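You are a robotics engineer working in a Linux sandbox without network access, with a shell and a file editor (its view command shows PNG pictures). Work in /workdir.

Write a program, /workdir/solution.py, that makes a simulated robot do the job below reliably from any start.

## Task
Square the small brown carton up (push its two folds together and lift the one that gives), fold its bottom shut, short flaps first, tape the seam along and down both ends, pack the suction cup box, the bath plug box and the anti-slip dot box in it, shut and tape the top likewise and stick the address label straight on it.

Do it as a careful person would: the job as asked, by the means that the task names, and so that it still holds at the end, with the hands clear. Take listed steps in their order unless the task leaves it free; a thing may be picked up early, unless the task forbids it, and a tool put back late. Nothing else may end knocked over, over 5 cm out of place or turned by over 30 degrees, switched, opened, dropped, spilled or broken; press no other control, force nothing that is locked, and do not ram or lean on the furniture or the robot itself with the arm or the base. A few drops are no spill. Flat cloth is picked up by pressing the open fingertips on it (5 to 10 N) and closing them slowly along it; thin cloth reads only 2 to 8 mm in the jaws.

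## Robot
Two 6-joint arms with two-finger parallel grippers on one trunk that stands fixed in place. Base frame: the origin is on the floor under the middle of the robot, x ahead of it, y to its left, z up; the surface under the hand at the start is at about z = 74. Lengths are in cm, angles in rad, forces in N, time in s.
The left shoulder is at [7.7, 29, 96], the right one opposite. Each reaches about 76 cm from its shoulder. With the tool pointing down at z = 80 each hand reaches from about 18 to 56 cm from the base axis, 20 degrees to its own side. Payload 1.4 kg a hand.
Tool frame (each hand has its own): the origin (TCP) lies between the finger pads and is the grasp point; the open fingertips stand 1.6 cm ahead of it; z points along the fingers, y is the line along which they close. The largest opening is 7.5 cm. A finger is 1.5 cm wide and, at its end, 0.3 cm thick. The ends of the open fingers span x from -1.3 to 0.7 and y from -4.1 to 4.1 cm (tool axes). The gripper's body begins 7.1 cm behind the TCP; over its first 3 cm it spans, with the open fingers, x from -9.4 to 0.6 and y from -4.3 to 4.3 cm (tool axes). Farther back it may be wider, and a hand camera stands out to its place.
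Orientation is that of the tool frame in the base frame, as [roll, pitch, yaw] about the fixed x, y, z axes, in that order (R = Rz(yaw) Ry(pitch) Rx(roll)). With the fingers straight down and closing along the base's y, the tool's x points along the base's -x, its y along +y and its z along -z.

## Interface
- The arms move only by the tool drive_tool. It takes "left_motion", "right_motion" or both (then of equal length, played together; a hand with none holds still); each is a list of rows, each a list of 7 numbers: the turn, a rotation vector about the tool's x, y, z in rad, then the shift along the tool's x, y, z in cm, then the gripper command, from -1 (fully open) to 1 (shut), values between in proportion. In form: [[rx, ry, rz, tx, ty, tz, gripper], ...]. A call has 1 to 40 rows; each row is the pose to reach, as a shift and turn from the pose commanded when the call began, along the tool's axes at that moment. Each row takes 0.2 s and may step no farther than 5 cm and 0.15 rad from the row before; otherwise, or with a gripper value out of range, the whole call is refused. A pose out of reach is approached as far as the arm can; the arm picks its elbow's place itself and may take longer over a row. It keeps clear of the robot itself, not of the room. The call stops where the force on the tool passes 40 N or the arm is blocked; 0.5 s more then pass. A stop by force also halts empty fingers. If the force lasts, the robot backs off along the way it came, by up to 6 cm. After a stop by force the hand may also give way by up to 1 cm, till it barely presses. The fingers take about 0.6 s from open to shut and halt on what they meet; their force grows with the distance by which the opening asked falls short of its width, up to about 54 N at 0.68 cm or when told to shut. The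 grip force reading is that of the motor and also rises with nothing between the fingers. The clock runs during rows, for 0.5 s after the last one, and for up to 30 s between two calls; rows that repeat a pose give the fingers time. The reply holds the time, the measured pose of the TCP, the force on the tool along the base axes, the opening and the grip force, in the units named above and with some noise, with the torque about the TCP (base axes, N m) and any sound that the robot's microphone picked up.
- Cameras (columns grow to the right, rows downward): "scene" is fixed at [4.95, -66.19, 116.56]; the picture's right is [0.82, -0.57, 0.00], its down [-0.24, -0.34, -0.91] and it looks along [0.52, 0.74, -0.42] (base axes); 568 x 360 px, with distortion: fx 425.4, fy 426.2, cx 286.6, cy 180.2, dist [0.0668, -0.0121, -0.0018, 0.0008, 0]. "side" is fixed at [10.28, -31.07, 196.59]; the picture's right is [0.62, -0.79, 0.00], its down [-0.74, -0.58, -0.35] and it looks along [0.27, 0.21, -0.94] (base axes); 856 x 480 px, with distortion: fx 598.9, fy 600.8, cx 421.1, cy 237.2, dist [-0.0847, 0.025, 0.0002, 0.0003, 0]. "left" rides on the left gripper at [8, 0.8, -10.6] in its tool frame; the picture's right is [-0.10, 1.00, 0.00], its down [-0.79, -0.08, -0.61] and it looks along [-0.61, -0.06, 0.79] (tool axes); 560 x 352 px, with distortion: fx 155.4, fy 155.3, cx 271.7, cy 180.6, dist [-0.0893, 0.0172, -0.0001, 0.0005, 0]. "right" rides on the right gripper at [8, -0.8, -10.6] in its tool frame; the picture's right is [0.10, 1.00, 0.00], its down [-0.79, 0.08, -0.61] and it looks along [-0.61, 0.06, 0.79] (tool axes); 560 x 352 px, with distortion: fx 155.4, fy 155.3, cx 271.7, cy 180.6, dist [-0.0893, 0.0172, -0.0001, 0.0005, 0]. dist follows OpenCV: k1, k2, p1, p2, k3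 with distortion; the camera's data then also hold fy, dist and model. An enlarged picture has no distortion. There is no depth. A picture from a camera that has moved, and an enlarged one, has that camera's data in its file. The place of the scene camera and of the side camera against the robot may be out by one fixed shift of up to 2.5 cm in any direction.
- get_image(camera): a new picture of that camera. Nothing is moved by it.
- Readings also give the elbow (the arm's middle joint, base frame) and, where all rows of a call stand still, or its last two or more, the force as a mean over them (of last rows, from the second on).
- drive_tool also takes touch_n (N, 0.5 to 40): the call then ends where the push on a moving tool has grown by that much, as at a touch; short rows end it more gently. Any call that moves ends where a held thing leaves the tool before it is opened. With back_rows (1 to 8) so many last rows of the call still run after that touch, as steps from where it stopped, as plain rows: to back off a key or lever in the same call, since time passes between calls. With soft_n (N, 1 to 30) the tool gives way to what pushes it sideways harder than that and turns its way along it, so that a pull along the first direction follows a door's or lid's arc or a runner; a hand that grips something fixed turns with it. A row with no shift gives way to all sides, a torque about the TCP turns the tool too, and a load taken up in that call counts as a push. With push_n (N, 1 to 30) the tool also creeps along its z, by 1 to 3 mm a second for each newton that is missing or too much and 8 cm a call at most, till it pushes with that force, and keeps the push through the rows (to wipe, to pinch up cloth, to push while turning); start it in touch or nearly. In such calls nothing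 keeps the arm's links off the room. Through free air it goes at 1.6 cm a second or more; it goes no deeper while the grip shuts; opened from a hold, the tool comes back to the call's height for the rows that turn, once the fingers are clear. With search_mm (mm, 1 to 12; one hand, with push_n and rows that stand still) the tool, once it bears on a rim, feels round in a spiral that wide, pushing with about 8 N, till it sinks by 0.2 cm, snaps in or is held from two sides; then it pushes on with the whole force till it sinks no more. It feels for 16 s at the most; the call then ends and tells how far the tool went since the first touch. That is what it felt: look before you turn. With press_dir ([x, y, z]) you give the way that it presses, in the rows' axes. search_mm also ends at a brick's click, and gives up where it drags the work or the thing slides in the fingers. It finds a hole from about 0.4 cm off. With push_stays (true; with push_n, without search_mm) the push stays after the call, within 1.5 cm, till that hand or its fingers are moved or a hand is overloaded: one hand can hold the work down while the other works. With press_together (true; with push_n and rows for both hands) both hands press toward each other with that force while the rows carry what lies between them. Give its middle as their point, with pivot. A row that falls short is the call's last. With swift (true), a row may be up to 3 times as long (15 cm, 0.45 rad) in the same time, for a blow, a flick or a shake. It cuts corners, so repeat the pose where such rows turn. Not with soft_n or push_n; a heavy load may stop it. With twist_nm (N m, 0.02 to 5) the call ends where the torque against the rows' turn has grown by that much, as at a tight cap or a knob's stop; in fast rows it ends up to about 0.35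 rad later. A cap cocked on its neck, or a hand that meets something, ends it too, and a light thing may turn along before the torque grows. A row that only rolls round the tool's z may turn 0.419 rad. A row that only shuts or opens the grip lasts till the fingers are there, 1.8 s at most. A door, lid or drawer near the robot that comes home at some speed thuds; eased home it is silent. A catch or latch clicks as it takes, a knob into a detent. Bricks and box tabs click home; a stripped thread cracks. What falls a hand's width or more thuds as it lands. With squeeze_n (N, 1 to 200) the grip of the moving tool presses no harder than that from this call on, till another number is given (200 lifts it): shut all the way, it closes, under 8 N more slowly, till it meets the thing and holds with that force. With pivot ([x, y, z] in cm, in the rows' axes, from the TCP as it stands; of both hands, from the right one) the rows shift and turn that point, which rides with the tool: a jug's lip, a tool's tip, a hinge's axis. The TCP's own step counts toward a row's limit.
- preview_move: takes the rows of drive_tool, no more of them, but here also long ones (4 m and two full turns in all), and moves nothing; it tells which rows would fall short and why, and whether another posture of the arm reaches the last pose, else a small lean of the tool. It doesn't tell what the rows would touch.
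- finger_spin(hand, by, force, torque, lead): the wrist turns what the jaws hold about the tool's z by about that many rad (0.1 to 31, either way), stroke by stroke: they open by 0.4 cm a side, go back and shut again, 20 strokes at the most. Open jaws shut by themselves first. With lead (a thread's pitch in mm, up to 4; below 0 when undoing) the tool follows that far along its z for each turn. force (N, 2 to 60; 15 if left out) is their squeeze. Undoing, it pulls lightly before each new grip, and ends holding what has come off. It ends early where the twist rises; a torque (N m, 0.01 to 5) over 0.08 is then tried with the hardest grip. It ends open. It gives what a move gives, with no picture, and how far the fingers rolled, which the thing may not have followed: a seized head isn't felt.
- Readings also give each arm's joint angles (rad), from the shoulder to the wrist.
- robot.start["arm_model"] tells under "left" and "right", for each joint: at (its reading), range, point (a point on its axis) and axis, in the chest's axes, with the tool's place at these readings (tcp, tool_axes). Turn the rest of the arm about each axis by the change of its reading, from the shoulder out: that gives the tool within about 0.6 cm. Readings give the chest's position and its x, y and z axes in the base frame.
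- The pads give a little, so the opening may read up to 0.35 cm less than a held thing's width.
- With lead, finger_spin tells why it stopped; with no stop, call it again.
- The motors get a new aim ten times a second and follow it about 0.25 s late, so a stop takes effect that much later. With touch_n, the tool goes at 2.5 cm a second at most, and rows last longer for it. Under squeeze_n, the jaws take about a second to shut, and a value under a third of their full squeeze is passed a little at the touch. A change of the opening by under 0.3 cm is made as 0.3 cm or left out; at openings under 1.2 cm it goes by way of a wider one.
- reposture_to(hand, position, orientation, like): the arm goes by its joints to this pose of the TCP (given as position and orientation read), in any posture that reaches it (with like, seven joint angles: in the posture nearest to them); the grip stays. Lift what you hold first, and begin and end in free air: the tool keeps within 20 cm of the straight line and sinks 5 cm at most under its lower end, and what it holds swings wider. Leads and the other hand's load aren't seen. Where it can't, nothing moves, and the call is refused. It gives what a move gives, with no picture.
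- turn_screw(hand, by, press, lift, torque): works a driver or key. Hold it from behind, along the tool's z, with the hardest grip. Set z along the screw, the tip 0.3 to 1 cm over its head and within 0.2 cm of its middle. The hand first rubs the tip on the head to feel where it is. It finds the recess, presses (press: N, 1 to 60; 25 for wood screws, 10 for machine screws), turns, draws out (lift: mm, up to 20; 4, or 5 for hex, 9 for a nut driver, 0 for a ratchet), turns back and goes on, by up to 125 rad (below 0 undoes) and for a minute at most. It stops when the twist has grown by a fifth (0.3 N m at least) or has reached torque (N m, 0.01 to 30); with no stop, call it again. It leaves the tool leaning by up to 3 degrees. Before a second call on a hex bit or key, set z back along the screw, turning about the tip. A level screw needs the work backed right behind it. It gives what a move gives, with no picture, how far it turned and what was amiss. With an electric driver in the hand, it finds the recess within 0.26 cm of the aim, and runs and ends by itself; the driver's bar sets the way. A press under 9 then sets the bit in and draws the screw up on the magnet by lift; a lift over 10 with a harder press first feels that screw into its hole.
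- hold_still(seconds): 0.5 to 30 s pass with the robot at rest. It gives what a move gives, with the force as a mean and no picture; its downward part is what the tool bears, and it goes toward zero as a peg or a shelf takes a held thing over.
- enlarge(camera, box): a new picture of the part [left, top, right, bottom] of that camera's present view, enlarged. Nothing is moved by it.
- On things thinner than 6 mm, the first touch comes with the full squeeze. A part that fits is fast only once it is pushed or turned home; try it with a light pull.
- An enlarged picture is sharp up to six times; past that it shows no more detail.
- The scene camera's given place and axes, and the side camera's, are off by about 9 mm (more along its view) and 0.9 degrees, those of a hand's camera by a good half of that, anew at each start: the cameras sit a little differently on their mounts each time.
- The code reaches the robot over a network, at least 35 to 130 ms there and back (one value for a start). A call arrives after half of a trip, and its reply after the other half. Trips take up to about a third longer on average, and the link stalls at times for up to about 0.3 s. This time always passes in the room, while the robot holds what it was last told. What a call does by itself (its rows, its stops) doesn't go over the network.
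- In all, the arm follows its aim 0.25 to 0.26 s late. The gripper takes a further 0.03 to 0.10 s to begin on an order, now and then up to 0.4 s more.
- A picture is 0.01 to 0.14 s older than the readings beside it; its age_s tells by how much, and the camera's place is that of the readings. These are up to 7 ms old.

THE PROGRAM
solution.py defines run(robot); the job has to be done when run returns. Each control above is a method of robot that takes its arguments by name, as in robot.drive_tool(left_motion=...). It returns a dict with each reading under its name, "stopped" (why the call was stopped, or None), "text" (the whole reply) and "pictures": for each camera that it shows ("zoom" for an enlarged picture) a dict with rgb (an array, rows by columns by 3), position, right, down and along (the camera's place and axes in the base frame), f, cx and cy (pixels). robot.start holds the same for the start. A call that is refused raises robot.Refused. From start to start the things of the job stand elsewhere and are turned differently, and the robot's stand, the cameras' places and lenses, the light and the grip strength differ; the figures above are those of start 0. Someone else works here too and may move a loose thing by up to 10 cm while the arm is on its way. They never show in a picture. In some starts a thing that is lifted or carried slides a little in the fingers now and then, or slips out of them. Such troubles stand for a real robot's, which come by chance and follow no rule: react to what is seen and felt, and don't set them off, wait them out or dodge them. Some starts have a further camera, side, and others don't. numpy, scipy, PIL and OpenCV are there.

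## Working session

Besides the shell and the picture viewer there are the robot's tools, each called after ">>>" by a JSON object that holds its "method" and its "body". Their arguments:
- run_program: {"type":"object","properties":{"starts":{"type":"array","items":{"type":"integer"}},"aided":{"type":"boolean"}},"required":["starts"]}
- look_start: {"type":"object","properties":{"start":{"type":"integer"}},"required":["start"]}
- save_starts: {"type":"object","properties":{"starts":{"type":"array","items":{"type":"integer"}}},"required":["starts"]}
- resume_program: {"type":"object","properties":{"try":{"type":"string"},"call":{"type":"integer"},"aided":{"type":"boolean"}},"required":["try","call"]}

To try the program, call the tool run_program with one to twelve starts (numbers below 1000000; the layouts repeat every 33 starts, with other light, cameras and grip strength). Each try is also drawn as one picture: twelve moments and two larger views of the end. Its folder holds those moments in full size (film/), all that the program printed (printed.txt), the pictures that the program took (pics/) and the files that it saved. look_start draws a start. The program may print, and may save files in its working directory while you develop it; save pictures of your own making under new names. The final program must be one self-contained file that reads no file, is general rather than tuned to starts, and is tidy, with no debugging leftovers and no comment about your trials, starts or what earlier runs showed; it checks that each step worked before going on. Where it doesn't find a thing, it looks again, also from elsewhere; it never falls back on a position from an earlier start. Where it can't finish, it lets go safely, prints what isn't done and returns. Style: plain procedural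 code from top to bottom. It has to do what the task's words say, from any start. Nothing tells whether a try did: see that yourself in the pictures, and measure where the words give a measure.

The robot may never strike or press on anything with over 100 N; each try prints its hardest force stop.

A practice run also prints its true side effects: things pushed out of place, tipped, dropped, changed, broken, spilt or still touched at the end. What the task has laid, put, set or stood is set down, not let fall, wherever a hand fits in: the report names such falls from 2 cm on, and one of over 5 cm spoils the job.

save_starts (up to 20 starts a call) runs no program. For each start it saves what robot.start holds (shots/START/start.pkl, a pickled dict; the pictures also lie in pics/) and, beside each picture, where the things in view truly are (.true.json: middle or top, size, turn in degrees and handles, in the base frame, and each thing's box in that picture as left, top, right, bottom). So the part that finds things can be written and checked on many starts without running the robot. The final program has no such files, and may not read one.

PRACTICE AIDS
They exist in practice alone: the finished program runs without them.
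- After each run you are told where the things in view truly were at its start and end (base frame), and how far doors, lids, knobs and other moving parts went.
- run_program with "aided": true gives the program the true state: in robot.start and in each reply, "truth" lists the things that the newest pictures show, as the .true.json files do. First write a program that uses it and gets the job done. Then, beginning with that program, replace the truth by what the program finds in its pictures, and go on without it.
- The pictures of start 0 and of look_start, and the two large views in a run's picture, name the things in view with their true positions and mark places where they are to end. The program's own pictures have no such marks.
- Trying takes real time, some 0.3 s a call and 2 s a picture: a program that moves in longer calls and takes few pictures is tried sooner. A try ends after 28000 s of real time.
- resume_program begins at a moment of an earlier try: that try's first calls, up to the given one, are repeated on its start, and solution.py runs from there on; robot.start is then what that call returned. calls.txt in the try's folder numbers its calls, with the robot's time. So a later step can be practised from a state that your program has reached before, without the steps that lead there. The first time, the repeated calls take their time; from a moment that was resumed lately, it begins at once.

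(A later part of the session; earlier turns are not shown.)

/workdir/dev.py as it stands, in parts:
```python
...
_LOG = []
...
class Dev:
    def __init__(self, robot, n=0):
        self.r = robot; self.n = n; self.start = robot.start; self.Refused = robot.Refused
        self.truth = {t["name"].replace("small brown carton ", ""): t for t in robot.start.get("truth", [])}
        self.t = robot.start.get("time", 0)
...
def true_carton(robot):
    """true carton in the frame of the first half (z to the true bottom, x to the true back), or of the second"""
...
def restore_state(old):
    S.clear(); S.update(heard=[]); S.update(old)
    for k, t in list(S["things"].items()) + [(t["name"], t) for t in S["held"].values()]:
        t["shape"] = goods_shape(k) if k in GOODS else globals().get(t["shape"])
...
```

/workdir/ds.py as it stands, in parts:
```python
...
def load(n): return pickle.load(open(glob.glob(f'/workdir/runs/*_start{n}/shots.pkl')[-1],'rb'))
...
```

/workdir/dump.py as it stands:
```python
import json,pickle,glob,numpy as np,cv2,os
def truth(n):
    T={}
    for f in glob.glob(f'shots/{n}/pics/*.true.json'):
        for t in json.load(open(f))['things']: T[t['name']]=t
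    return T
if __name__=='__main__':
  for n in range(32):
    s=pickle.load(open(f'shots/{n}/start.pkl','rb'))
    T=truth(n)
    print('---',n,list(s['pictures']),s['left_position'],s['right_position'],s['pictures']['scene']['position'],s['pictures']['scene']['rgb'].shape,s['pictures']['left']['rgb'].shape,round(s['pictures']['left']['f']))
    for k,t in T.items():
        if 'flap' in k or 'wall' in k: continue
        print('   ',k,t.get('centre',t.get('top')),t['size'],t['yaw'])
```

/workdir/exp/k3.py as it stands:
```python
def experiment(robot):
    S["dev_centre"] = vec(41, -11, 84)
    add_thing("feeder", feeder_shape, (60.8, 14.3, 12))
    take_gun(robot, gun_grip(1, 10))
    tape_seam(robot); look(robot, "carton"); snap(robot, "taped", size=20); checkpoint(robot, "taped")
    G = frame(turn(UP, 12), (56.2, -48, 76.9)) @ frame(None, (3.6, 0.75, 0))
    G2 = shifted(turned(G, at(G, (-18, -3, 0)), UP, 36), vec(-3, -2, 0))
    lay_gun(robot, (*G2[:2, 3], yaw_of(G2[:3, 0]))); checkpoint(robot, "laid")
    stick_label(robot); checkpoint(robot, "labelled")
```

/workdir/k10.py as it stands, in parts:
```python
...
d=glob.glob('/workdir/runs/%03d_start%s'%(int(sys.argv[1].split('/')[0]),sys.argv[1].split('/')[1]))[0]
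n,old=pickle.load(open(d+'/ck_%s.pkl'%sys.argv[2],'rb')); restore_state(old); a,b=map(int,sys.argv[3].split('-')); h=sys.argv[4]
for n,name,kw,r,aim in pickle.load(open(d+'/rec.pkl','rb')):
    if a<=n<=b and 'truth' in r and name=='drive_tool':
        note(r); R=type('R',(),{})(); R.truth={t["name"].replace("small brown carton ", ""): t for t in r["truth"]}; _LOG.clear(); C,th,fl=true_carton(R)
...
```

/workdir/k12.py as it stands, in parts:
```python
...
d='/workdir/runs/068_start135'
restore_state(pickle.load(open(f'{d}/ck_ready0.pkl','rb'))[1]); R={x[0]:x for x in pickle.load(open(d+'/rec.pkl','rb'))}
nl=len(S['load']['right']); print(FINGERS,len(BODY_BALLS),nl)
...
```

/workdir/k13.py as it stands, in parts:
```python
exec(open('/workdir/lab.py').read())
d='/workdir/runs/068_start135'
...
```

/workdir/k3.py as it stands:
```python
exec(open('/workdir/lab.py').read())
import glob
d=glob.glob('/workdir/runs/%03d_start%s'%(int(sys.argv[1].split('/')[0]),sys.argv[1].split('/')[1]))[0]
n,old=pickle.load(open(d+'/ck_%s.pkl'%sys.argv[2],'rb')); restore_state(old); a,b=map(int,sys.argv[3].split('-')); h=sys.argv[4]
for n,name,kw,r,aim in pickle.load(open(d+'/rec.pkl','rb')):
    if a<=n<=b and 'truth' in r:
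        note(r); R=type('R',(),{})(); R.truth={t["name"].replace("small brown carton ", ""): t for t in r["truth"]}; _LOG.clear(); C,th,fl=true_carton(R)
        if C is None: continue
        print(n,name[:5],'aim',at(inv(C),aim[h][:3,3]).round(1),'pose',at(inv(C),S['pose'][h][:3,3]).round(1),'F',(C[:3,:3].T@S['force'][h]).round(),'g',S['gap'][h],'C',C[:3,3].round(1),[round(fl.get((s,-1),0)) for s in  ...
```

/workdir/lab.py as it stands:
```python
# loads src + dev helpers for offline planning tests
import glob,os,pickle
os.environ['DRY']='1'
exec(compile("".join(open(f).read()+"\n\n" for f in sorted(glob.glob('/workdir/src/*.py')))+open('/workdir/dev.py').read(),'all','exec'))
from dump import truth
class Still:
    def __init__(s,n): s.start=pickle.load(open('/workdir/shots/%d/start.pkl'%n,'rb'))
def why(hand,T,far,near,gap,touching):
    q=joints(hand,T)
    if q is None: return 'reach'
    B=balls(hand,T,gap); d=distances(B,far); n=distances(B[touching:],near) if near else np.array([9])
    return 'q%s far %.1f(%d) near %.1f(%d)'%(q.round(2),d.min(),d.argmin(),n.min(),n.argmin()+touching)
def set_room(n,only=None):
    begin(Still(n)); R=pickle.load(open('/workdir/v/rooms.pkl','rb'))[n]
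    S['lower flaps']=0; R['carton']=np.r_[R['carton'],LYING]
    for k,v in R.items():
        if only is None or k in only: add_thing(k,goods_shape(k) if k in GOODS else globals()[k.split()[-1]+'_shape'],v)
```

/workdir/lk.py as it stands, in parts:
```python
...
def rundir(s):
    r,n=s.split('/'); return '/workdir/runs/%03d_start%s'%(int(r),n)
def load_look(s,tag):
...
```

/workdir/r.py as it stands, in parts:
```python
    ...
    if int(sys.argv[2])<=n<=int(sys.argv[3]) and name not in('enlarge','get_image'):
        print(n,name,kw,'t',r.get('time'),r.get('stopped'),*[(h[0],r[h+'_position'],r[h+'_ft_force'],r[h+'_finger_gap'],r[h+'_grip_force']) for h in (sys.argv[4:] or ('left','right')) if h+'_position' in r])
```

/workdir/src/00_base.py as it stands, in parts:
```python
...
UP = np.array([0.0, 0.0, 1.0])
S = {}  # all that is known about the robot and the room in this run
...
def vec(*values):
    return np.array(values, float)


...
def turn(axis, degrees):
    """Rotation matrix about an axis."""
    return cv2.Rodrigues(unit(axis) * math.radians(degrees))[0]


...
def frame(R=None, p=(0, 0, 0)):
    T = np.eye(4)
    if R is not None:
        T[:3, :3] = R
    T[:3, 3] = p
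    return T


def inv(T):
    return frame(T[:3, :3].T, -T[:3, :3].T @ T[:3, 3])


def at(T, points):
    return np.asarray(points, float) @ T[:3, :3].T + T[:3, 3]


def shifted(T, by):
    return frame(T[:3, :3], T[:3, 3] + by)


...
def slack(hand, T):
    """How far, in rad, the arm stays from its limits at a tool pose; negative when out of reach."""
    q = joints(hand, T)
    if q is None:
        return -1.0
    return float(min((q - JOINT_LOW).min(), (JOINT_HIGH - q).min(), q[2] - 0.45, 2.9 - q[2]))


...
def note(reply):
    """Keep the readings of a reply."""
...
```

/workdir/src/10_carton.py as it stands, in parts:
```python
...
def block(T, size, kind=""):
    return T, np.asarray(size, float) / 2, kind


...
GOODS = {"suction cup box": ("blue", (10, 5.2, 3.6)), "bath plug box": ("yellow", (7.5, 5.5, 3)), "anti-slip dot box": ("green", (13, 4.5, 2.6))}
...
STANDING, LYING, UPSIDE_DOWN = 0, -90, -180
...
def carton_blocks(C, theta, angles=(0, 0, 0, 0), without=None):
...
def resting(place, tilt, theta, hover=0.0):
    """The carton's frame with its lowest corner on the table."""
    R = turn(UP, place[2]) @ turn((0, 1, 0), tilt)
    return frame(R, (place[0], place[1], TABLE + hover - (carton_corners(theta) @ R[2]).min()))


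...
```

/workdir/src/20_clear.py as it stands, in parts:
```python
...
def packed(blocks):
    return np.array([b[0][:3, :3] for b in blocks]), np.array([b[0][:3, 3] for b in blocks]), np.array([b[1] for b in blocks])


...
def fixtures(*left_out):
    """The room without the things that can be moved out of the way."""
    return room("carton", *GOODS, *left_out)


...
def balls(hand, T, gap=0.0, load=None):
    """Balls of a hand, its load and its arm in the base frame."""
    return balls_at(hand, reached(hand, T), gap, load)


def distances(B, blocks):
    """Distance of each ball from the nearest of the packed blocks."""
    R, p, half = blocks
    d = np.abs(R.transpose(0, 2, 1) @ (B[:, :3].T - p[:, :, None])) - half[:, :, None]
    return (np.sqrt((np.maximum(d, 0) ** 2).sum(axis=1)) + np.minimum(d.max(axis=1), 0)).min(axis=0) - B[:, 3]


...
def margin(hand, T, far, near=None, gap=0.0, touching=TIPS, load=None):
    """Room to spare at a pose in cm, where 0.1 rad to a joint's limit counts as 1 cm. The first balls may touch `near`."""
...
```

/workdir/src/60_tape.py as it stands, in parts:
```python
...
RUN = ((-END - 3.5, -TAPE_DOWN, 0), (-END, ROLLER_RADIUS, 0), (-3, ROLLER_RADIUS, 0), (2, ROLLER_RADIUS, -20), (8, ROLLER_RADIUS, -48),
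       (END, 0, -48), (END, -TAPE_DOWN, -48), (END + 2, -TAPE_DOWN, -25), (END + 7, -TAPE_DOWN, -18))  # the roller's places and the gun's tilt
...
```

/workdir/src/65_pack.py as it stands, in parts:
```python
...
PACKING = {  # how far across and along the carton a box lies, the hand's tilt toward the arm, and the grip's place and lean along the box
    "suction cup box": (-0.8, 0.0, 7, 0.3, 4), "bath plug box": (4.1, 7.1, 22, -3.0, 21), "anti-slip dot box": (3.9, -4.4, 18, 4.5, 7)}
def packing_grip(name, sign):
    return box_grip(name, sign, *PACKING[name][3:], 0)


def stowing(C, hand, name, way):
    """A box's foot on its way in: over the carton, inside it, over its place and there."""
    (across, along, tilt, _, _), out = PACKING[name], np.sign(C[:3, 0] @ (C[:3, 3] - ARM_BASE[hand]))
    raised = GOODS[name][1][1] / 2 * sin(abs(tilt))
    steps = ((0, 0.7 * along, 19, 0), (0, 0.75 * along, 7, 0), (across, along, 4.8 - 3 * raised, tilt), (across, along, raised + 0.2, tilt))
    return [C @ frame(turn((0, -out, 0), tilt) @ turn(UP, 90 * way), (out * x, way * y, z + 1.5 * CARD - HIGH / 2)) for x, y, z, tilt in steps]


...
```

View /workdir/v/lk.jpg

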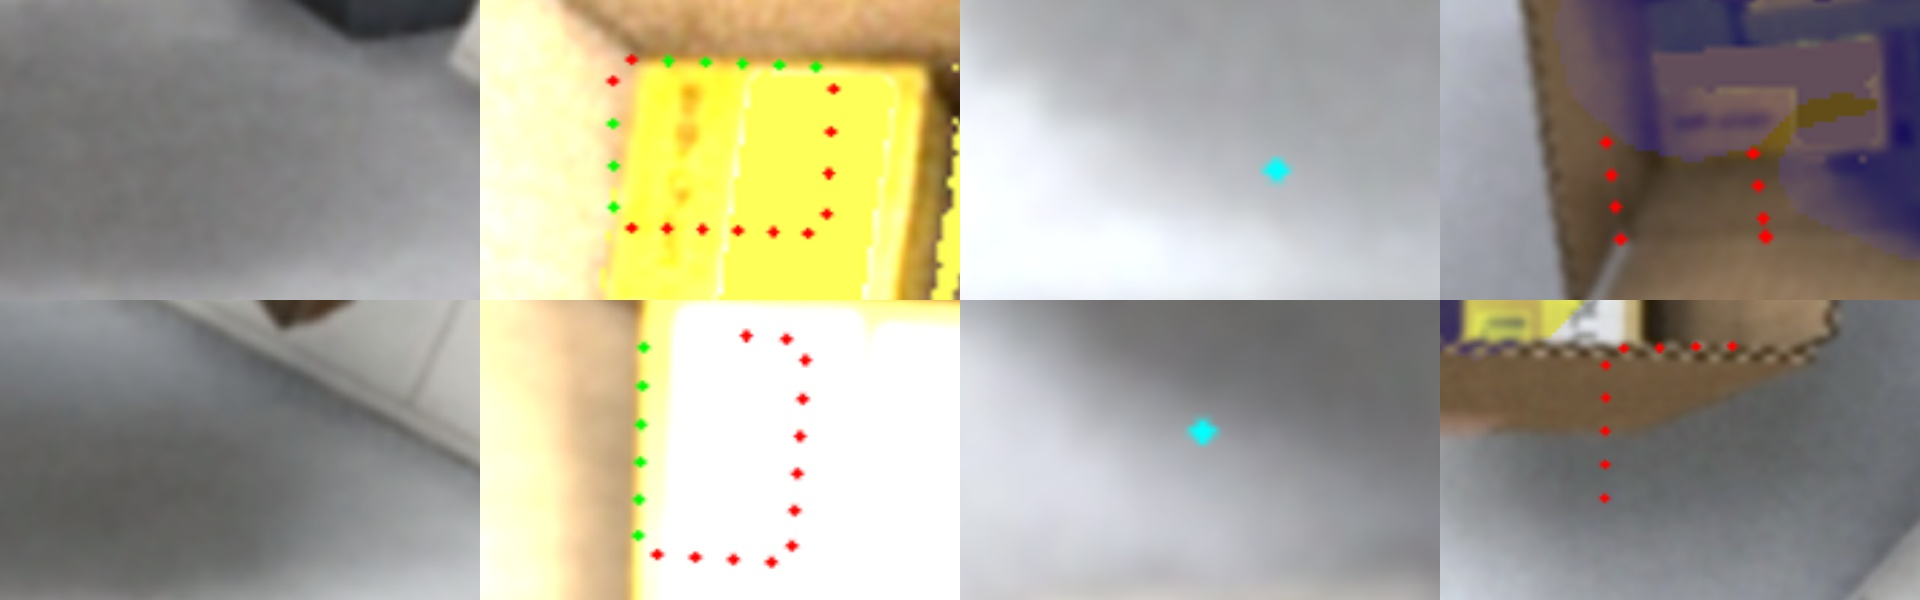

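```bash
cd /workdir && export OMP_NUM_THREADS=1; cat src/20_clear.py; python k3.py 70/135 s7 359-363 right | cut -c1-110; ls runs/070_start139/film runs/070_start139/*.jpg
```

```text
# ---------------------------------------------------------------- keeping clear
# A hand and its arm are a set of balls (x, y, z, radius); the things of the room are blocks (pose, half sizes).

FINGER_BALLS = np.repeat([  # y is counted outward from the pad
    (-0.4, 0.1, 1.35, 0.25), (0.35, 0.1, 1.35, 0.25), (0.2, 0.3, -1.0, 0.4), (-2.0, 0.25, -0.5, 0.4),
    (-3.7, 0.45, -2.6, 0.5), (-0.1, 0.7, -3.3, 0.7), (-5.5, 0.7, -4.0, 0.7), (-8.5, 0.9, -5.3, 0.9),
    (-0.5, 1.1, -5.4, 1.1), (-3.5, 1.1, -5.2, 1.1)], 2, axis=0)
FINGER_SIDES = np.tile((1, -1), len(FINGER_BALLS) // 2)
BODY_BALLS = np.array([(x, y, -8.5, 2.0) for x in (-1.3, -4.4, -7.5) for y in (-2.4, 0, 2.4)]
                      + [(-4.4, 0, z, 3.1) for z in (-11.5, -14, -16.5, -19)]
                      + [(0.5, 0, -11.7, 1.0), (3, 0, -11.7, 1.0), (5.5, 0, -11.7, 1.0), (8.4, 0, -11.4, 2.3)])
LINK_BALLS = np.array([(0, 0, 0.5, 0.5, 0, 3.6), (0, 0, 0.4, 0.2, 0.4, 3.0)]  # shares of the arm's five points, and radius
                      + [(0, 0, 0, 0.6, 0.4, 3.1), (0, 0, 0, 0.3, 0.7, 3.1), (0, 0, -0.2, 0.33, 0.87, 1.6)]
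                      + [(0, 1 - t, t, 0, 0, 4.0 if t else 6.0) for t in np.linspace(0, 1, 7)] + [(0.2, 0.8, 0, 0, 0, 5.8), (0.4, 0.6, 0, 0, 0, 4.4)])
TIPS, FINGERS = 8, len(FINGER_BALLS)  # so many of a hand's first balls are its fingertips and its fingers
ROBOT_BLOCKS = [(frame(None, (0, 0, 70)), vec(15.5, 42, 20)), (frame(None, (-8, 0, 110)), vec(5, 5, 40)), (frame(None, (-4, 0, 160)), vec(12, 13, 20)),
                (frame(None, (6, 30, 95)), vec(6.5, 5.5, 6.5)), (frame(None, (6, -30, 95)), vec(6.5, 5.5, 6.5))]


def packed(blocks):
    return np.array([b[0][:3, :3] for b in blocks]), np.array([b[0][:3, 3] for b in blocks]), np.array([b[1] for b in blocks])


def room(*left_out):
    """All that a hand must keep clear of, but for the named things; blocks without a colour stand in for a thing of many parts."""
    things = [parts_of(name) for name in S["things"] if name not in left_out]
    return packed(ROBOT_BLOCKS + [part for parts in things for part in [part for part in parts if not part[2]] or parts])


def fixtures(*left_out):
    """The room without the things that can be moved out of the way."""
    return room("carton", *GOODS, *left_out)


def cubes(B):
    """Blocks round those balls that are near the table."""
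    return [block(frame(None, ball[:3]), [2 * ball[3]] * 3) for ball in B if ball[2] - ball[3] < TABLE + 5]


def balls_at(hand, q, gap, load=None):
    T, points = arm_chain(hand, q)
    own = np.vstack([FINGER_BALLS, BODY_BALLS] + ([] if load is None else [load]))
    own[:FINGERS, 1] = (own[:FINGERS, 1] + gap / 2) * FINGER_SIDES
    own[:, :3] = at(T, own[:, :3])
    return np.vstack([own, np.column_stack([LINK_BALLS[:, :5] @ np.array(points), LINK_BALLS[:, 5]])])


def balls(hand, T, gap=0.0, load=None):
    """Balls of a hand, its load and its arm in the base frame."""
    return balls_at(hand, reached(hand, T), gap, load)


def distances(B, blocks):
    """Distance of each ball from the nearest of the packed blocks."""
    R, p, half = blocks
    d = np.abs(R.transpose(0, 2, 1) @ (B[:, :3].T - p[:, :, None])) - half[:, :, None]
    return (np.sqrt((np.maximum(d, 0) ** 2).sum(axis=1)) + np.minimum(d.max(axis=1), 0)).min(axis=0) - B[:, 3]


def between(A, B):
    """Least distance between two sets of balls."""
    return float((np.linalg.norm(A[:, None, :3] - B[None, :, :3], axis=2) - A[:, None, 3] - B[None, :, 3]).min())


def margin(hand, T, far, near=None, gap=0.0, touching=TIPS, load=None):
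    """Room to spare at a pose in cm, where 0.1 rad to a joint's limit counts as 1 cm. The first balls may touch `near`."""
    spare = 10 * slack(hand, T)
    if spare < 0:
        return spare - 2
    B = balls(hand, T, gap, load)
    spare = min(spare, distances(B, far).min())
    return spare if near is None else min(spare, distances(B[touching:], near).min())


def leanings(most, rolls=range(0, 360, 30)):
    """Orientations of a tool that points down, leaning by up to `most` degrees."""
    found = []
    for lean in range(0, most + 1, 15):
        for way in range(0, 360, 30 if lean else 360):
            tilt = turn((cos(way), sin(way), 0), lean)
            found += [tilt @ tool((0, 0, 0), -UP, (cos(roll), sin(roll), 0))[:3, :3] for roll in rolls]
    return found


def tip_at(point, R, local=TIP):
    return frame(R, point - R @ local)


def other(hand):
    return HANDS[1 - HANDS.index(hand)]


def standing(hand):
    """Balls of a hand where it is now."""
    return balls(hand, S["pose"][hand], S["gap"][hand], S["load"].get(hand))


def spare_room(B, blocks, partner):
    """Distance of each ball from the blocks and from the other arm's balls."""
    apart_from = (np.linalg.norm(B[:, None, :3] - partner[None, :, :3], axis=2) - partner[:, 3]).min(axis=1) - B[:, 3] - 1
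    return np.minimum(distances(B, blocks), apart_from)


def free_way(hand, a, b, ends, gap, blocks, wanted):
    """Whether the straight way between two sets of joint angles keeps clear; less is asked near the tight `ends`."""
    load, partner = S["load"].get(hand), standing(other(hand))
    marks = [(B, spare_room(B, blocks, partner)) for B in (balls_at(hand, q, gap, load) for q in ends)]
    count = int(np.abs((b - a) * vec(50, 50, 40, 25, 20, 12)).sum() / 2.0) + 1
    for i in sorted(range(1, count + 1), key=lambda i: -(i & -i)):
        B = balls_at(hand, a + (b - a) * i / count, gap, load)
        need = np.min([had - 0.3 + wanted / 20 * np.linalg.norm(B[:, :3] - M[:, :3], axis=1) for M, had in marks], axis=0)
        if (spare_room(B, blocks, partner) < np.minimum(need, wanted)).any():
            return False
    return True


def within_limits(q, spare=0.02):
    return np.clip(q, JOINT_LOW + spare, JOINT_HIGH - spare)


def route(hand, start, goal, gap, blocks, wanted):
    """Joint angles on a free way from one pose to another, if there is one: straight, or else from two random trees."""
    ends = [within_limits(reached(hand, T)) for T in (start, goal)]
    if free_way(hand, *ends, ends, gap, blocks, wanted):
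        return ends
    dice = np.random.default_rng(0)
    trees = [[(q, None)] for q in ends]
    low, high = within_limits(vec(-1.6, -0.6, 0.6, -9, -1.3, -9), 0.08), within_limits(vec(1.6, 1.5, 2.7, 9, 1.3, 9), 0.08)
    for step in range(1200):
        tree, facing = trees[step % 2], trees[1 - step % 2]
        aim = dice.uniform(low, high) if step % 3 == 0 else np.clip(tree[dice.integers(len(tree))][0] + dice.normal(0, 0.3, 6), low, high)
        node = min(tree, key=lambda n: np.abs(n[0] - aim).sum())
        q = node[0] + (aim - node[0]) * min(1.0, dice.uniform(0.1, 0.5) / (np.abs(aim - node[0]).max() + 1e-9))
        if not free_way(hand, node[0], q, ends, gap, blocks, wanted):
            continue
        tree.append((q, node))
        meeting = min(facing, key=lambda n: np.abs(n[0] - q).sum())
        if free_way(hand, q, meeting[0], ends, gap, blocks, wanted):
            halves = [[], []]
            for half, node in zip(halves, (tree[-1], meeting)):
                while node:
                    half.append(node[0])
                    node = node[1]
            way = halves[step % 2][::-1] + halves[1 - step % 2]
            kept = [0]
            while kept[-1] < len(way) - 1:
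                i = kept[-1]
                kept.append(next(j for j in range(len(way) - 1, i, -1) if j == i + 1 or free_way(hand, way[i], way[j], ends, gap, blocks, wanted)))
            return [way[i] for i in kept]
    return None


def withdraw(robot, hand):
    """Take a hand a short way off from what it is near, with its fingers as they are."""
    blocks, partner, gap = room(), standing(other(hand)), S["gap"][hand]
    start = within_limits(reached(hand, S["pose"][hand]))
    steps = np.random.default_rng(0).normal(0, 1, (1000, 6)) * np.linspace(0, 0.3, 1000)[:, None] * vec(0.5, 0.7, 1, 1, 0.6, 0.3)

    def worth(q):
        B = balls_at(hand, q, gap, S["load"].get(hand))
        return min(3.0, spare_room(B, blocks, partner).min()) + B[0, 2] / 20 - np.abs((q - start) * vec(3, 2, 1.5, 1, 1.5, 1)).sum() / 2

    goal = next((q for q in sorted(within_limits(start + steps), key=worth, reverse=True) if free_way(hand, start, q, [start], gap, blocks, 1.5)), start)
    relaxed = S["aim"][hand] if hand in S["held"] else S["pose"][hand]
    drive(robot, {hand: line(S["aim"][hand], relaxed) + joint_path(hand, relaxed, arm_chain(hand, goal)[0], 2.0, 0.1)})


def travel(robot, hand, goal, grip=None, left_out=(), cm=4.0, rad=0.14):
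    """Take a hand to a pose through free air."""
    gap = S["gap"][hand] if grip is None else max(S["gap"][hand], (1 - grip) * 3.75)
    way = route(hand, S["aim"][hand], goal, gap, room(*left_out), 2.5) or route(hand, S["aim"][hand], goal, gap, room(*left_out), 0.8)
    if not way:
        raise Failed("the %s hand finds no free way" % hand)
    poses = [S["aim"][hand]] + [arm_chain(hand, q)[0] for q in way[1:]]
    path = [T for A, B in zip(poses, poses[1:]) for T in joint_path(hand, A, B, cm, rad)]
    reply = drive(robot, {hand: path}, None if grip is None else {hand: grip})
    if apart(S["aim"][hand], poses[-1])[0] > 3.5:
        raise Failed("the %s hand was stopped on its way" % hand)
    return reply


def park(robot, hand, keep_from):
    """Take a hand out of the way of some balls."""
    side, blocks, load = np.sign(ARM_BASE[hand][1]), room(), S["load"].get(hand)
    poses = [tool((x, side * y, z), -UP, (-1, 0, 0)) for z in (99, 104) for y in (33, 27, 40) for x in (30, 25, 20)]
    poses = [T for T in poses if slack(hand, T) > 0.1]
    travel(robot, hand, max(poses, key=lambda T: min(3.0, distances(balls(hand, T, 7.5, load), blocks).min()) + min(15, between(balls(hand, T, 7.5, load), keep_from)) / 5))


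def make_way(robot, hand, *poses):
    """Park the other hand if it stands near where this one is to go."""
    B = np.vstack([balls(hand, T, 7.5, S["load"].get(hand)) for T in poses])
    if between(B, standing(other(hand))) < 9:
        park(robot, other(hand), B)


def travel_both(robot, goals, grips):
    order = sorted(HANDS, key=lambda hand: -between(balls(hand, goals[hand], 7.5), standing(other(hand))))
    make_way(robot, order[0], goals[order[0]])
    for hand in order:
        travel(robot, hand, goals[hand], grips[hand])
359 drive aim [ 2.8 -4.2 -1.1] pose [ 4.  -3.2 -0.8] F [ 1.  3. 11.] g 5.36 C [ 42.1 -10.3  79.2] [90, 90, 90,
360 drive aim [ 1.7 -3.3 -3.1] pose [ 3.8 -3.6 -0.4] F [-1.  2.  2.] g 5.4 C [ 42.3 -10.5  79.2] [90, 90, 90, 
361 drive aim [ 2.8 -3.8 -1.6] pose [ 4.  -3.7 -0.2] F [0. 2. 3.] g 6.05 C [ 42.4 -10.5  79.2] [90, 90, 90, 90
362 drive aim [ 3.  -3.7 -1.6] pose [ 3.1 -3.6  2.3] F [-0.  0. -0.] g 6.3 C [ 42.3 -10.6  79.2] [90, 90, 90, 
363 drive aim [ 3.  -3.7  2.4] pose [ 0.3 -1.1 16.7] F [-0.  1. -1.] g 6.3 C [ 42.3 -10.6  79.2] [90, 90, 0, 9
runs/070_start139/s164_top_scene.jpg
runs/070_start139/s175_down_scene.jpg
runs/070_start139/s298_in_left.jpg
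runs/070_start139/s299_in_right.jpg
runs/070_start139/s388_in_left.jpg
runs/070_start139/s389_in_right.jpg

runs/070_start139/film:
00_0s.png
01_129s.png
02_274s.png
03_452s.png
04_563s.png
05_677s.png
06_873s.png
07_1092s.png
08_1149s.png
09_1213s.png
10_1301s.png
11_1366s.png
```

```bash
cd /workdir && export OMP_NUM_THREADS=1; cat > k14.py <<'EOF'
# nearest balls to the true carton's parts: RUN/START CK a-b hand
exec(open('/workdir/lab.py').read())
d='/workdir/runs/%03d_start%s'%(int(sys.argv[1].split('/')[0]),sys.argv[1].split('/')[1])
n,old=pickle.load(open(d+'/ck_%s.pkl'%sys.argv[2],'rb')); restore_state(old); a,b=map(int,sys.argv[3].split('-')); h=sys.argv[4]
names=[s+p for s in ('far','near','left','right') for p in ('W','lo','up')]
for n,name,kw,r,aim in pickle.load(open(d+'/rec.pkl','rb')):
    if a<=n<=b and 'truth' in r and name=='drive_tool':
        note(r); R=type('R',(),{})(); R.truth={t["name"].replace("small brown carton ", ""): t for t in r["truth"]}; _LOG.clear(); C,th,fl=true_carton(R)
        if C is None: continue
        bl=carton_blocks(C,th,[fl.get((s,1),0) for s in SIDES]); nm=list(names)
        B=balls(h,S['pose'][h],S['gap'][h]); out=[]
        for k,t in R.truth.items():
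            if k in GOODS and np.abs(at(inv(C),t['centre'])[:2]).max()<9 and (len(sys.argv)<6 or k[:4]!=sys.argv[5]): bl.append(block(frame(C[:3,:3]@turn(UP,90),t['centre']),GOODS[k][1])); nm.append(k[:4])
        for k,blk in zip(nm,bl):
            D=distances(B,packed([blk]))
            if D.min()<1.0: out.append('%s:b%d %.1f'%(k,D.argmin(),D.min()))
        print(n,'g',S['gap'][h],'gf',r[h+'_grip_force'],[round(fl.get((s,1),0)) for s in SIDES],*out)
EOF
python k14.py 70/139 s7 378-383 right bath; python k14.py 70/147 s7 335-340 right bath;  python k14.py 70/135 s7 358-363 right bath; python - <<'EOF'
import cv2,numpy as np
a=[cv2.imread('/workdir/runs/070_start139/s389_in_right.jpg'),cv2.imread('/workdir/runs/070_start139/s388_in_left.jpg')]
import glob
a+=[cv2.imread(sorted(glob.glob('/workdir/runs/070_start147/s3*_in_right.jpg'))[0])]
cv2.imwrite('/workdir/v/m.jpg',np.hstack(a))
EOF
```

```text
378 g 5.4 gf 11.8 [2, 1, 0, 0] farW:b15 0.8 farup:b41 0.8 nearup:b37 1.0 leftup:b32 1.0 rightlo:b0 0.9 suct:b18 0.7
379 g 5.4 gf 11.5 [2, 0, 0, 0] farW:b15 0.7 farlo:b0 0.7 farup:b41 0.5 nearup:b37 0.9 leftup:b32 0.9 rightlo:b0 0.4 suct:b18 0.4
380 g 5.4 gf 11.7 [2, 0, 0, 0] farW:b15 0.5 farup:b41 0.6 rightlo:b0 0.7 suct:b18 0.7
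381 g 5.88 gf 0.0 [1, 0, 0, 0] farW:b1 0.0 farup:b41 0.6 rightlo:b0 0.7 rightup:b36 0.7 suct:b18 0.7
382 g 5.96 gf 0.1 [1, 1, 0, 0] farW:b1 0.1 farup:b19 0.6 nearup:b37 0.5 leftup:b32 -0.3
383 g 5.99 gf 0.2 [1, 1, 0, 0] farW:b1 0.2 farup:b19 0.6 nearup:b37 0.4 leftup:b32 -0.6
335 g 5.43 gf 10.1 [2, 1, 0, 0] farW:b15 0.9 farup:b41 0.8 rightup:b36 0.7 suct:b14 0.8
336 g 5.43 gf 9.4 [2, 1, 0, 0] farW:b15 0.8 farup:b41 0.5 nearup:b37 1.0 rightlo:b0 0.7 rightup:b36 0.7 suct:b18 0.7
337 g 5.43 gf 9.9 [2, 1, 0, 0] farW:b15 0.7 farup:b41 0.6 rightlo:b0 0.9 rightup:b36 0.7 suct:b18 1.0
338 g 5.75 gf 0.0 [1, 1, 0, 0] farW:b15 0.6 farup:b41 0.7 nearup:b37 1.0 rightlo:b0 1.0 rightup:b36 0.7 suct:b14 0.9
339 g 5.75 gf 0.0 [1, 1, 0, 0] farW:b15 0.6 farup:b41 0.8 rightup:b36 0.6 suct:b14 0.9
340 g 5.75 gf 0.1 [1, 1, 0, 0] farW:b1 0.8 farup:b41 0.7 nearup:b37 0.8 rightup:b36 0.8 suct:b14 0.6
358 g 5.36 gf 11.4 [1, 1, 1, 0] farW:b1 0.1 farup:b19 0.7 leftup:b32 0.8 suct:b18 0.8
359 g 5.36 gf 10.7 [1, 1, 1, 0] farW:b1 0.1 farup:b19 0.8 nearup:b37 0.9 leftup:b32 0.8 suct:b18 0.7
360 g 5.4 gf 11.9 [1, 1, 1, 0] farW:b1 0.3 farup:b19 0.7 nearup:b37 1.0 leftup:b32 0.8
361 g 6.05 gf 0.1 [1, 1, 1, 0] farW:b1 -0.2 farup:b19 0.4 nearup:b37 0.8 leftup:b32 0.9
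362 g 6.3 gf 0.2 [1, 1, 1, 0] farW:b1 0.6 farup:b15 0.8
363 g 6.3 gf 0.1 [1, 1, 1, 0]
```

View /workdir/v/m.jpg

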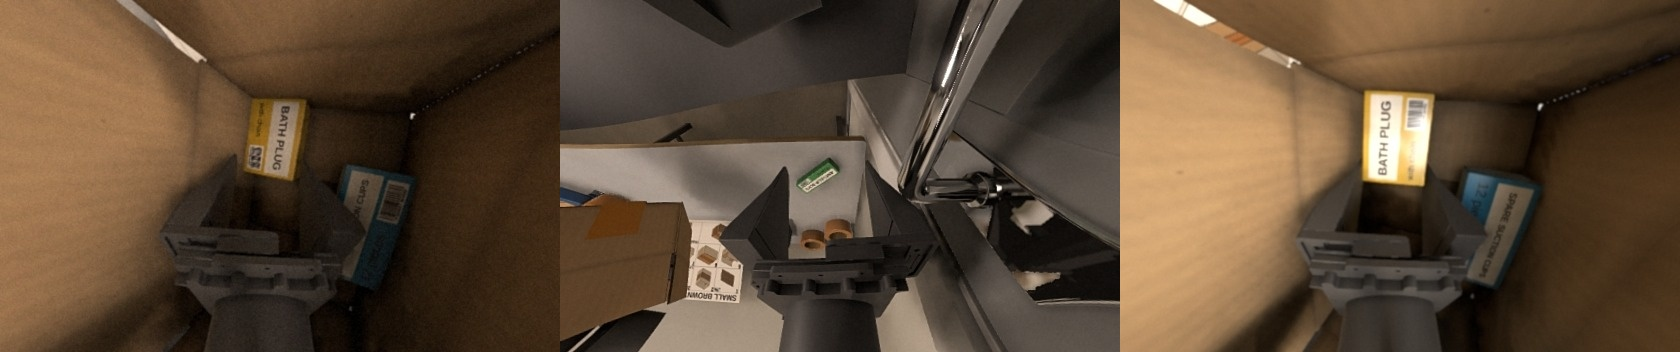

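```bash
cd /workdir && export OMP_NUM_THREADS=1; cat k11.py; for s in 135 139 142 145 147 148 149; do echo == $s; grep -E "lowered|  boxes|pinched wall|FAILED" runs/070_start$s/log.txt | cut -c1-120 | awk '!/lowered/ || 1' | tr '\n' ';' | sed 's/  */ /g' | cut -c1-1100; echo; done
```

```text
exec(open('/workdir/lab.py').read())
n,old=pickle.load(open('/workdir/runs/068_start135/ck_s7.pkl','rb')); restore_state(old)
far=fixtures()
def rep(place,name,key,way=-1):
    C=resting(place,STANDING,90); PACKING[name]=key
    near=packed(carton_blocks(C,90)); out=[]
    F=stowing(C,'right',name,way); T=[f@packing_grip(name,1) for f in F]
    if min(slack('right',t) for t in T)<0: return 'unreach'
    w=GOODS[name][1][1]
    d=np.min([distances(balls('right',t,w+0.7),near) for t in T[2:]],axis=0)
    suc=packed([block(C@frame(turn(UP,90),(-4.8,0,-2.7)),(10,5.2,3.6))])
    return 'r%.1f f%.1f b%.1f c%.1f l%.1f s%.1f'%(min(margin('right',t,far) for t in T),d[:FINGERS].min(),d[FINGERS:FINGERS+13].min(),d[FINGERS+13:FINGERS+17].min(),d[FINGERS+17:].min(),distances(balls('right',T[-1],w+0.7),suc).min())
places=[vec(42,-12,46),vec(42,-10,52),vec(44,-8,52),vec(44,-4,52)]
for name,keys in (("suction cup box",[(-0.5,0,0,0.3,4),(0,0,5,0.3,4),(1,0,10,.3,4)]),
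  ("bath plug box",[(-2.3,7.1,-2,-3,21),(3.6,7.1,15,-3,21),(3.9,7.1,20,-3,21),(4.2,7.1,24,-3,21),(4.2,7.1,24,-2.8,24)]),
  ("anti-slip dot box",[(-2.8,-4.4,-2,4.5,7),(3.6,-4.4,15,4.5,7),(3.9,-4.4,20,4.5,7),(3.9,-4.4,20,4.2,5)])):
    for k in keys: print(name[:4],k,*[rep(p,name,k) for p in places],sep=' | ')
== 135
 pinched wall 87 | -2 -2 164 165 | [41.9 -3.8 86.6] yaw 47 tip 0;!! FAILED tape the bottom the gun was moved; lowered [-0.32 -0.02 0.07]; boxes suct [-1.3 0.2 -2.4] 1; boxes suct [-4.9 -0.1 -2.7] -0; boxes suct [-4.9 -0.1 -2.7] -0; lowered [0.06 0.71 0.47]; boxes suct [-4.5 -0.1 -2.3] -0 bath [ 4. -6.7 -1.1] 3; boxes suct [-4.9 -0.4 -2.7] 1 bath [ 4.8 -6.8 -3. ] -0; lowered [-0.62 -0.45 -0.68]; boxes suct [-4.9 -0.4 -2.7] 1 bath [ 4.8 -6.8 -3. ] -0 anti [ 2.2 4.3 -2.6] 2; boxes suct [-4.9 -0.4 -2.7] 1 bath [ 4.8 -6.8 -3. ] -0 anti [ 3.4 3.9 -3.2] 1; pinched wall 93 | ? 0 149 144 | [ 42.4 -10.5 79.2] yaw 51 tip 0;!! FAILED fold the short top flaps the short flaps do not stay down; pinched wall 93 | ? 0 150 144 | [ 42.2 -10.4 79.2] yaw 51 tip 0;!! FAILED fold the short top flaps the short flaps do not stay down; pinched wall 93 | ? 0 150 144 | [ 42.2 -10.4 79.2] yaw 51 tip 0;!! FAILED fold the short top flaps the short flaps do not stay down; pinched wall 93 | ? 0 150 144 | [ 42.2 -10.3 79.2] yaw 52 tip 0;!! FAILED fold the short top flaps the short flaps do not stay down;

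== 139
 pinched wall 85 | -2 -2 164 161 | [39.9 -5.3 86.6] yaw 46 tip 0; lowered [-0.25 0.02 0.22]; boxes suct [-1.1 0.1 -1.9] -0; boxes suct [-4.9 0. -2.3] -0; boxes suct [-4.9 0. -2.3] -0;!! FAILED pack the bath plug box the bath plug box was moved; lowered [-0.31 0.17 -0.14]; boxes suct [-4.9 0.1 -2.6] 1 bath [ 3.5 -6.7 -2. ] 1; boxes suct [-4.9 -0.8 -2.7] 0 bath [ 4.7 -7. -3. ] 1;!! FAILED pack the anti-slip dot box the carton is not to be seen;!! FAILED pack the anti-slip dot box the carton is not to be seen; lowered [1.75 1.78 2.09]; boxes suct [-1.6 -3.8 -1.3] -29 bath [ 4.8 -6.9 -3. ] -0 anti [ 4.8 4.2 -0.5] -0; lowered [0.28 0.22 1.82]; boxes suct [-2.5 -3.7 -2.2] -31 bath [ 4.7 -6.9 -3. ] 0 anti [ 2.4 4.4 -0.3] 0; lowered [ 0.12 -0.08 1.68]; boxes suct [-2.6 -3.9 -2.4] -31 bath [ 4.7 -6.9 -3. ] 1 anti [ 3.3 4. -0.2] -2;!! FAILED pack the anti-slip dot box the box does not reach the carton's floor; lowered [1.18 1.37 2.06]; boxes suct [-1.3 -3.2 -0.8] -35 bath [ 4.8 -7. -3. ] 0 anti [ 4.8 4.6 -0.7] -2; lowered [0.44 0.68 2.05]; boxes suct [-1.8 -3.4 -1.4] -37 bath [ 4.8 -6.9 -3.1] 

== 142
 pinched wall 84 | -2 -2 165 166 | [41.6 -6.9 86.6] yaw 46 tip 0; lowered [-0.16 0.01 0.34]; boxes suct [-1.3 -0.1 -1.7] 1; boxes suct [-4.9 -0.2 -2.2] -0; boxes suct [-4.9 -0.2 -2.2] -0; lowered [-0.14 0.36 0.4 ]; boxes suct [-4.6 -0.1 -2.1] -0 bath [ 3.7 -6.9 -1.3] 2; boxes suct [-4.8 -0.2 -2.6] 0 bath [ 4.3 -6.8 -2.9] 2; lowered [-0.72 -0.43 -0.47]; boxes suct [-4.8 -0.2 -2.6] 0 bath [ 4.3 -6.8 -2.9] 2 anti [ 2.3 4.3 -2.6] 1; boxes suct [-4.8 -0.2 -2.6] 0 bath [ 4.3 -6.8 -2.9] 2 anti [ 3.1 4. -3.2] 1; pinched wall 93 | ? 0 149 144 | [42.1 -9.9 79.2] yaw 52 tip 0;

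== 145
 pinched wall 81 | -11 -2 164 164 | [40.2 -8. 86.7] yaw 47 tip 0;!! FAILED pack the suction cup box the suction cup box was moved; lowered [-0.67 -0.28 -0.52]; boxes suct [-1.7 0.2 -2.4] 0; boxes suct [-4.8 0.1 -2.7] 0; boxes suct [-4.8 0.1 -2.7] 0; lowered [-0.25 0.23 -0.06]; boxes suct [-4.8 0.1 -2.7] 0 bath [ 3.2 -6.9 -1.6] 0; boxes suct [-4.9 0. -2.7] -0 bath [ 4. -7. -3.] -0; lowered [-0.78 -0.18 -0.76]; boxes suct [-4.9 0. -2.7] -0 bath [ 4. -6.9 -3. ] -0 anti [ 2.4 4.4 -2.6] -0; boxes suct [-4.9 0. -2.7] -0 bath [ 4. -7. -3.] -0 anti [ 3.6 4.2 -3.2] 1; pinched wall 93 | ? 0 150 144 | [ 42.4 -11.8 79.2] yaw 46 tip 0;

== 147
 pinched wall 86 | -2 -2 165 162 | [39.8 -5.1 86.6] yaw 44 tip 0; lowered [-0.33 -0.2 -0.13]; boxes suct [-1.5 -0.2 -2.3] 0; boxes suct [-4.9 -0.3 -2.6] 0; boxes suct [-4.9 -0.3 -2.6] 0; lowered [-0.1 0.31 -0.21]; boxes suct [-4.9 -0.3 -2.7] 0 bath [ 3.6 -7. -1.8] 1; boxes suct [-4.9 -0.4 -2.6] -0 bath [ 4. -7. -2.3] 2;!! FAILED pack the anti-slip dot box the carton is not to be seen; lowered [-0.14 0.01 0.1 ]; boxes suct [-1.9 -5.7 -2.7] 16 bath [ 4.7 -7. -3. ] 1 anti [ 3.1 4.4 -2.3] -2; boxes suct [-2. -5.5 -2.7] 18 bath [ 4.7 -6.9 -3. ] 1 anti [ 3.6 4.4 -3.2] -1; pinched wall 93 | ? 0 150 137 | [ 41.8 -10.6 79.2] yaw 40 tip 0;!! FAILED tape the top the tape does not hold the seam;!! FAILED tape the top the tape does not hold the seam;

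== 148
 pinched wall 81 | -10 -2 166 165 | [39.7 -5.5 86.6] yaw 46 tip 0;!! FAILED pack the suction cup box the suction cup box slipped from the fingers;!! FAILED pack the suction cup box the suction cup box slipped from the fingers; lowered [-0.36 -0.14 -0.41]; boxes suct [-1.4 -0. -2.3] -1; boxes suct [-4.9 -0.2 -2.6] 0; boxes suct [-4.9 -0.1 -2.6] 0; lowered [-0.32 -0. -0.43]; boxes suct [-4.9 -0.4 -2.7] -0 bath [ 3.2 -6.3 -2. ] -0; boxes suct [-5. -1.1 -2.7] -0 bath [ 4.1 -6.5 -2.6] 1;!! FAILED pack the anti-slip dot box the carton is not to be seen; lowered [-0.46 0. -0.82]; boxes suct [-5.2 -1.4 -1.9] -2 bath [-0.6 -6.8 -3. ] -9 anti [ 2.8 4.3 -2.5] -1; boxes suct [-5.2 -1.4 -1.9] -2 bath [-0.7 -6.8 -3. ] -9 anti [ 3.6 4. -3.2] -1; pinched wall 92 | ? 1 150 122 | [41.8 -6.8 79.2] yaw 53 tip 0;!! FAILED fold the long top flaps the long flaps do not stay half shut;!! FAILED fold the long top flaps the long flaps do not stay half shut;!! FAILED fold the long top flaps the long flaps do not stay half shut;!! FAILED fold the long top flaps the long flaps do not stay half shut;

== 149
 pinched wall 86 | -5 -2 165 163 | [39.8 -5.3 86.6] yaw 47 tip 0; lowered [-0.45 -0.27 -0.3 ]; boxes suct [-1.7 -0. -2.4] 0; boxes suct [-4.9 -0.4 -2.6] -0; boxes suct [-4.9 -0.3 -2.6] -0; lowered [-0.06 0.39 0.27]; boxes suct [-4.6 -0.4 -2.5] -0 bath [ 3.8 -6.9 -1.7] -0; boxes suct [-4.9 -0.5 -2.7] -1 bath [ 4.3 -6.9 -3. ] 2;!! FAILED pack the anti-slip dot box the anti-slip dot box slipped from the fingers; lowered [-0.84 -0.51 -0.73]; boxes suct [-4.9 -0.6 -2.7] -1 bath [ 4.3 -6.9 -3.1] 2 anti [ 2.2 4.2 -2.6] -1; boxes suct [-4.9 -0.6 -2.7] -1 bath [ 4.3 -6.9 -3. ] 2 anti [ 3.6 3.6 -3.2] 0; pinched wall 93 | ? 0 149 144 | [42.4 -9.9 79.2] yaw 52 tip 0;!! FAILED tape the top the tape does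 not hold the seam;!! FAILED tape the top the tape does not hold the seam;
```

```bash
cd /workdir && export OMP_NUM_THREADS=1; cat > k11.py <<'EOF'
exec(open('/workdir/lab.py').read())
n,old=pickle.load(open('/workdir/runs/068_start135/ck_s7.pkl','rb')); restore_state(old)
far=fixtures()
def rep(place,name,key,way=-1):
    C=resting(place,STANDING,90); PACKING[name]=key
    bl=carton_blocks(C,90)
    F=stowing(C,'right',name,way); T=[f@packing_grip(name,1) for f in F]
    if min(slack('right',t) for t in T)<0: return 'unreach'
    w=GOODS[name][1][1]
    Ts=T[2:]+[shifted(T[-1],UP*2),shifted(T[-1],UP*4)]
    d=[min(distances(balls('right',t,w+0.8),packed([bl[3*s],bl[3*s+2]])).min() for t in Ts) for s in SIDES]
    return 'r%.1f F%.1f N%.1f L%.1f R%.1f'%(min(margin('right',t,far) for t in T),*d)
places=[vec(42,-12,46),vec(42,-10,52),vec(42,-6,52)]
for name,keys in (("suction cup box",[(-0.8,0,7,.3,4),(-1.8,0,0,0.3,4),(-2,0,-3,0.3,4),(-2.2,0,-6,.3,4)]),
  ("bath plug box",[(4.1,7.1,22,-3,21),(3.4,7.1,14,-3,21),(3.6,7.1,16,-3,21),(3.2,7.1,12,-3,21),(3.6,7.0,16,-3,18),(3.6,6.8,16,-3,15)]),
  ("anti-slip dot box",[(3.9,-4.4,18,4.5,7),(3.3,-4.4,12,4.5,7),(3.0,-4.4,9,4.5,7)])):
    for k in keys: print(name[:4],k,*[rep(p,name,k) for p in places],sep=' | ')
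EOF
python k11.py; python k14.py 70/148 s7 1-999 right bath | grep -E "g (5|6)\.[0-9]+ .*:" | head -12
```

```text
suct | (-0.8, 0, 7, 0.3, 4) | r2.2 F2.0 N0.5 L1.2 R0.8 | r2.2 F2.1 N0.5 L1.2 R0.8 | r1.6 F1.9 N0.5 L1.2 R0.8
suct | (-1.8, 0, 0, 0.3, 4) | r2.2 F0.2 N0.5 L1.2 R0.8 | r2.2 F0.3 N0.5 L1.2 R0.8 | r1.6 F0.2 N0.5 L1.2 R0.8
suct | (-2, 0, -3, 0.3, 4) | r2.2 F-0.5 N0.7 L1.2 R0.8 | r2.2 F-0.4 N0.7 L1.2 R0.8 | r1.6 F-0.5 N0.7 L1.2 R0.8
suct | (-2.2, 0, -6, 0.3, 4) | r2.2 F-1.0 N1.0 L1.2 R0.8 | r2.2 F-0.9 N1.0 L1.2 R0.8 | r1.6 F-1.0 N1.0 L1.2 R0.8
bath | (4.1, 7.1, 22, -3, 21) | r2.7 F0.4 N1.1 L1.4 R0.8 | r2.7 F0.4 N1.1 L1.4 R0.8 | r2.7 F0.4 N1.1 L1.4 R0.8
bath | (3.4, 7.1, 14, -3, 21) | r2.4 F-0.7 N3.0 L1.6 R0.8 | r2.4 F-0.6 N3.0 L1.6 R0.8 | r2.4 F-0.8 N3.0 L1.6 R0.8
bath | (3.6, 7.1, 16, -3, 21) | r2.5 F-0.5 N2.6 L1.6 R0.8 | r2.5 F-0.3 N2.5 L1.6 R0.8 | r2.5 F-0.5 N2.6 L1.6 R0.8
bath | (3.2, 7.1, 12, -3, 21) | r2.3 F-1.0 N3.5 L1.7 R0.8 | r2.3 F-0.8 N3.4 L1.7 R0.8 | r2.3 F-1.0 N3.5 L1.7 R0.8
bath | (3.6, 7.0, 16, -3, 18) | r2.5 F0.0 N2.8 L2.5 R0.2 | r2.5 F0.2 N2.7 L2.5 R0.2 | r2.5 F-0.0 N2.8 L2.5 R0.2
bath | (3.6, 6.8, 16, -3, 15) | r2.6 F0.5 N3.0 L3.2 R-0.3 | r2.4 F0.6 N3.0 L3.2 R-0.3 | r2.6 F0.4 N3.0 L3.2 R-0.3
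anti | (3.9, -4.4, 18, 4.5, 7) | r2.2 F1.0 N2.8 L0.6 R1.7 | r2.2 F1.0 N2.8 L0.6 R1.7 | r2.2 F1.0 N2.8 L0.6 R1.7
anti | (3.3, -4.4, 12, 4.5, 7) | r2.0 F0.2 N4.0 L0.6 R1.7 | r2.0 F0.3 N4.0 L0.6 R1.7 | r2.0 F0.2 N4.0 L0.6 R1.7
anti | (3.0, -4.4, 9, 4.5, 7) | r1.9 F-0.3 N4.5 L0.6 R1.7 | r1.9 F-0.3 N4.5 L0.6 R1.7 | r1.9 F-0.3 N4.5 L0.6 R1.7
296 g 5.1 gf 9.3 [1, 1, 1, 0] suct:b6 -0.3
301 g 5.1 gf 8.7 [1, 1, 0, 0] nearW:b18 0.7 nearup:b16 0.6 rightup:b36 0.9 suct:b0 -0.4
302 g 5.1 gf 9.0 [1, 1, 0, 0] nearW:b18 0.7 nearup:b16 0.6 rightup:b36 0.9 suct:b0 -0.4
303 g 5.1 gf 8.6 [1, 1, 0, 0] nearup:b16 1.0 leftup:b28 0.9 suct:b0 -0.5
304 g 5.1 gf 9.0 [1, 1, 0, 0] suct:b0 -0.5
305 g 5.1 gf 9.5 [1, 1, 0, 0] farup:b41 0.7 leftup:b28 0.8 suct:b0 -0.4
306 g 5.1 gf 8.8 [1, 1, 0, 0] farup:b41 0.8 leftup:b28 0.9 suct:b0 -0.5
307 g 6.0 gf 0.0 [1, 1, 0, 0] farup:b41 0.8 nearW:b16 0.8 leftup:b28 0.9 rightup:b36 1.0 suct:b0 -0.1
357 g 5.39 gf 11.4 [1, 1, 0, 0] farW:b15 0.4 farlo:b0 0.6 farup:b41 -0.3 leftup:b32 0.0 rightlo:b0 0.4 suct:b18 0.4
358 g 5.39 gf 10.8 [1, 1, 0, 0] farW:b15 0.4 farlo:b0 0.6 farup:b41 -0.3 leftup:b32 0.1 rightlo:b0 0.5 suct:b18 0.4
359 g 5.39 gf 12.6 [1, 1, 0, 0] farW:b15 0.4 farlo:b0 0.7 farup:b41 -0.3 leftup:b32 0.1 rightlo:b0 0.6 suct:b18 0.6
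360 g 5.39 gf 11.2 [1, 1, 0, 0] farW:b15 0.4 farlo:b0 0.8 farup:b41 -0.4 leftup:b32 0.1 rightlo:b2 0.7 suct:b18 0.7
```

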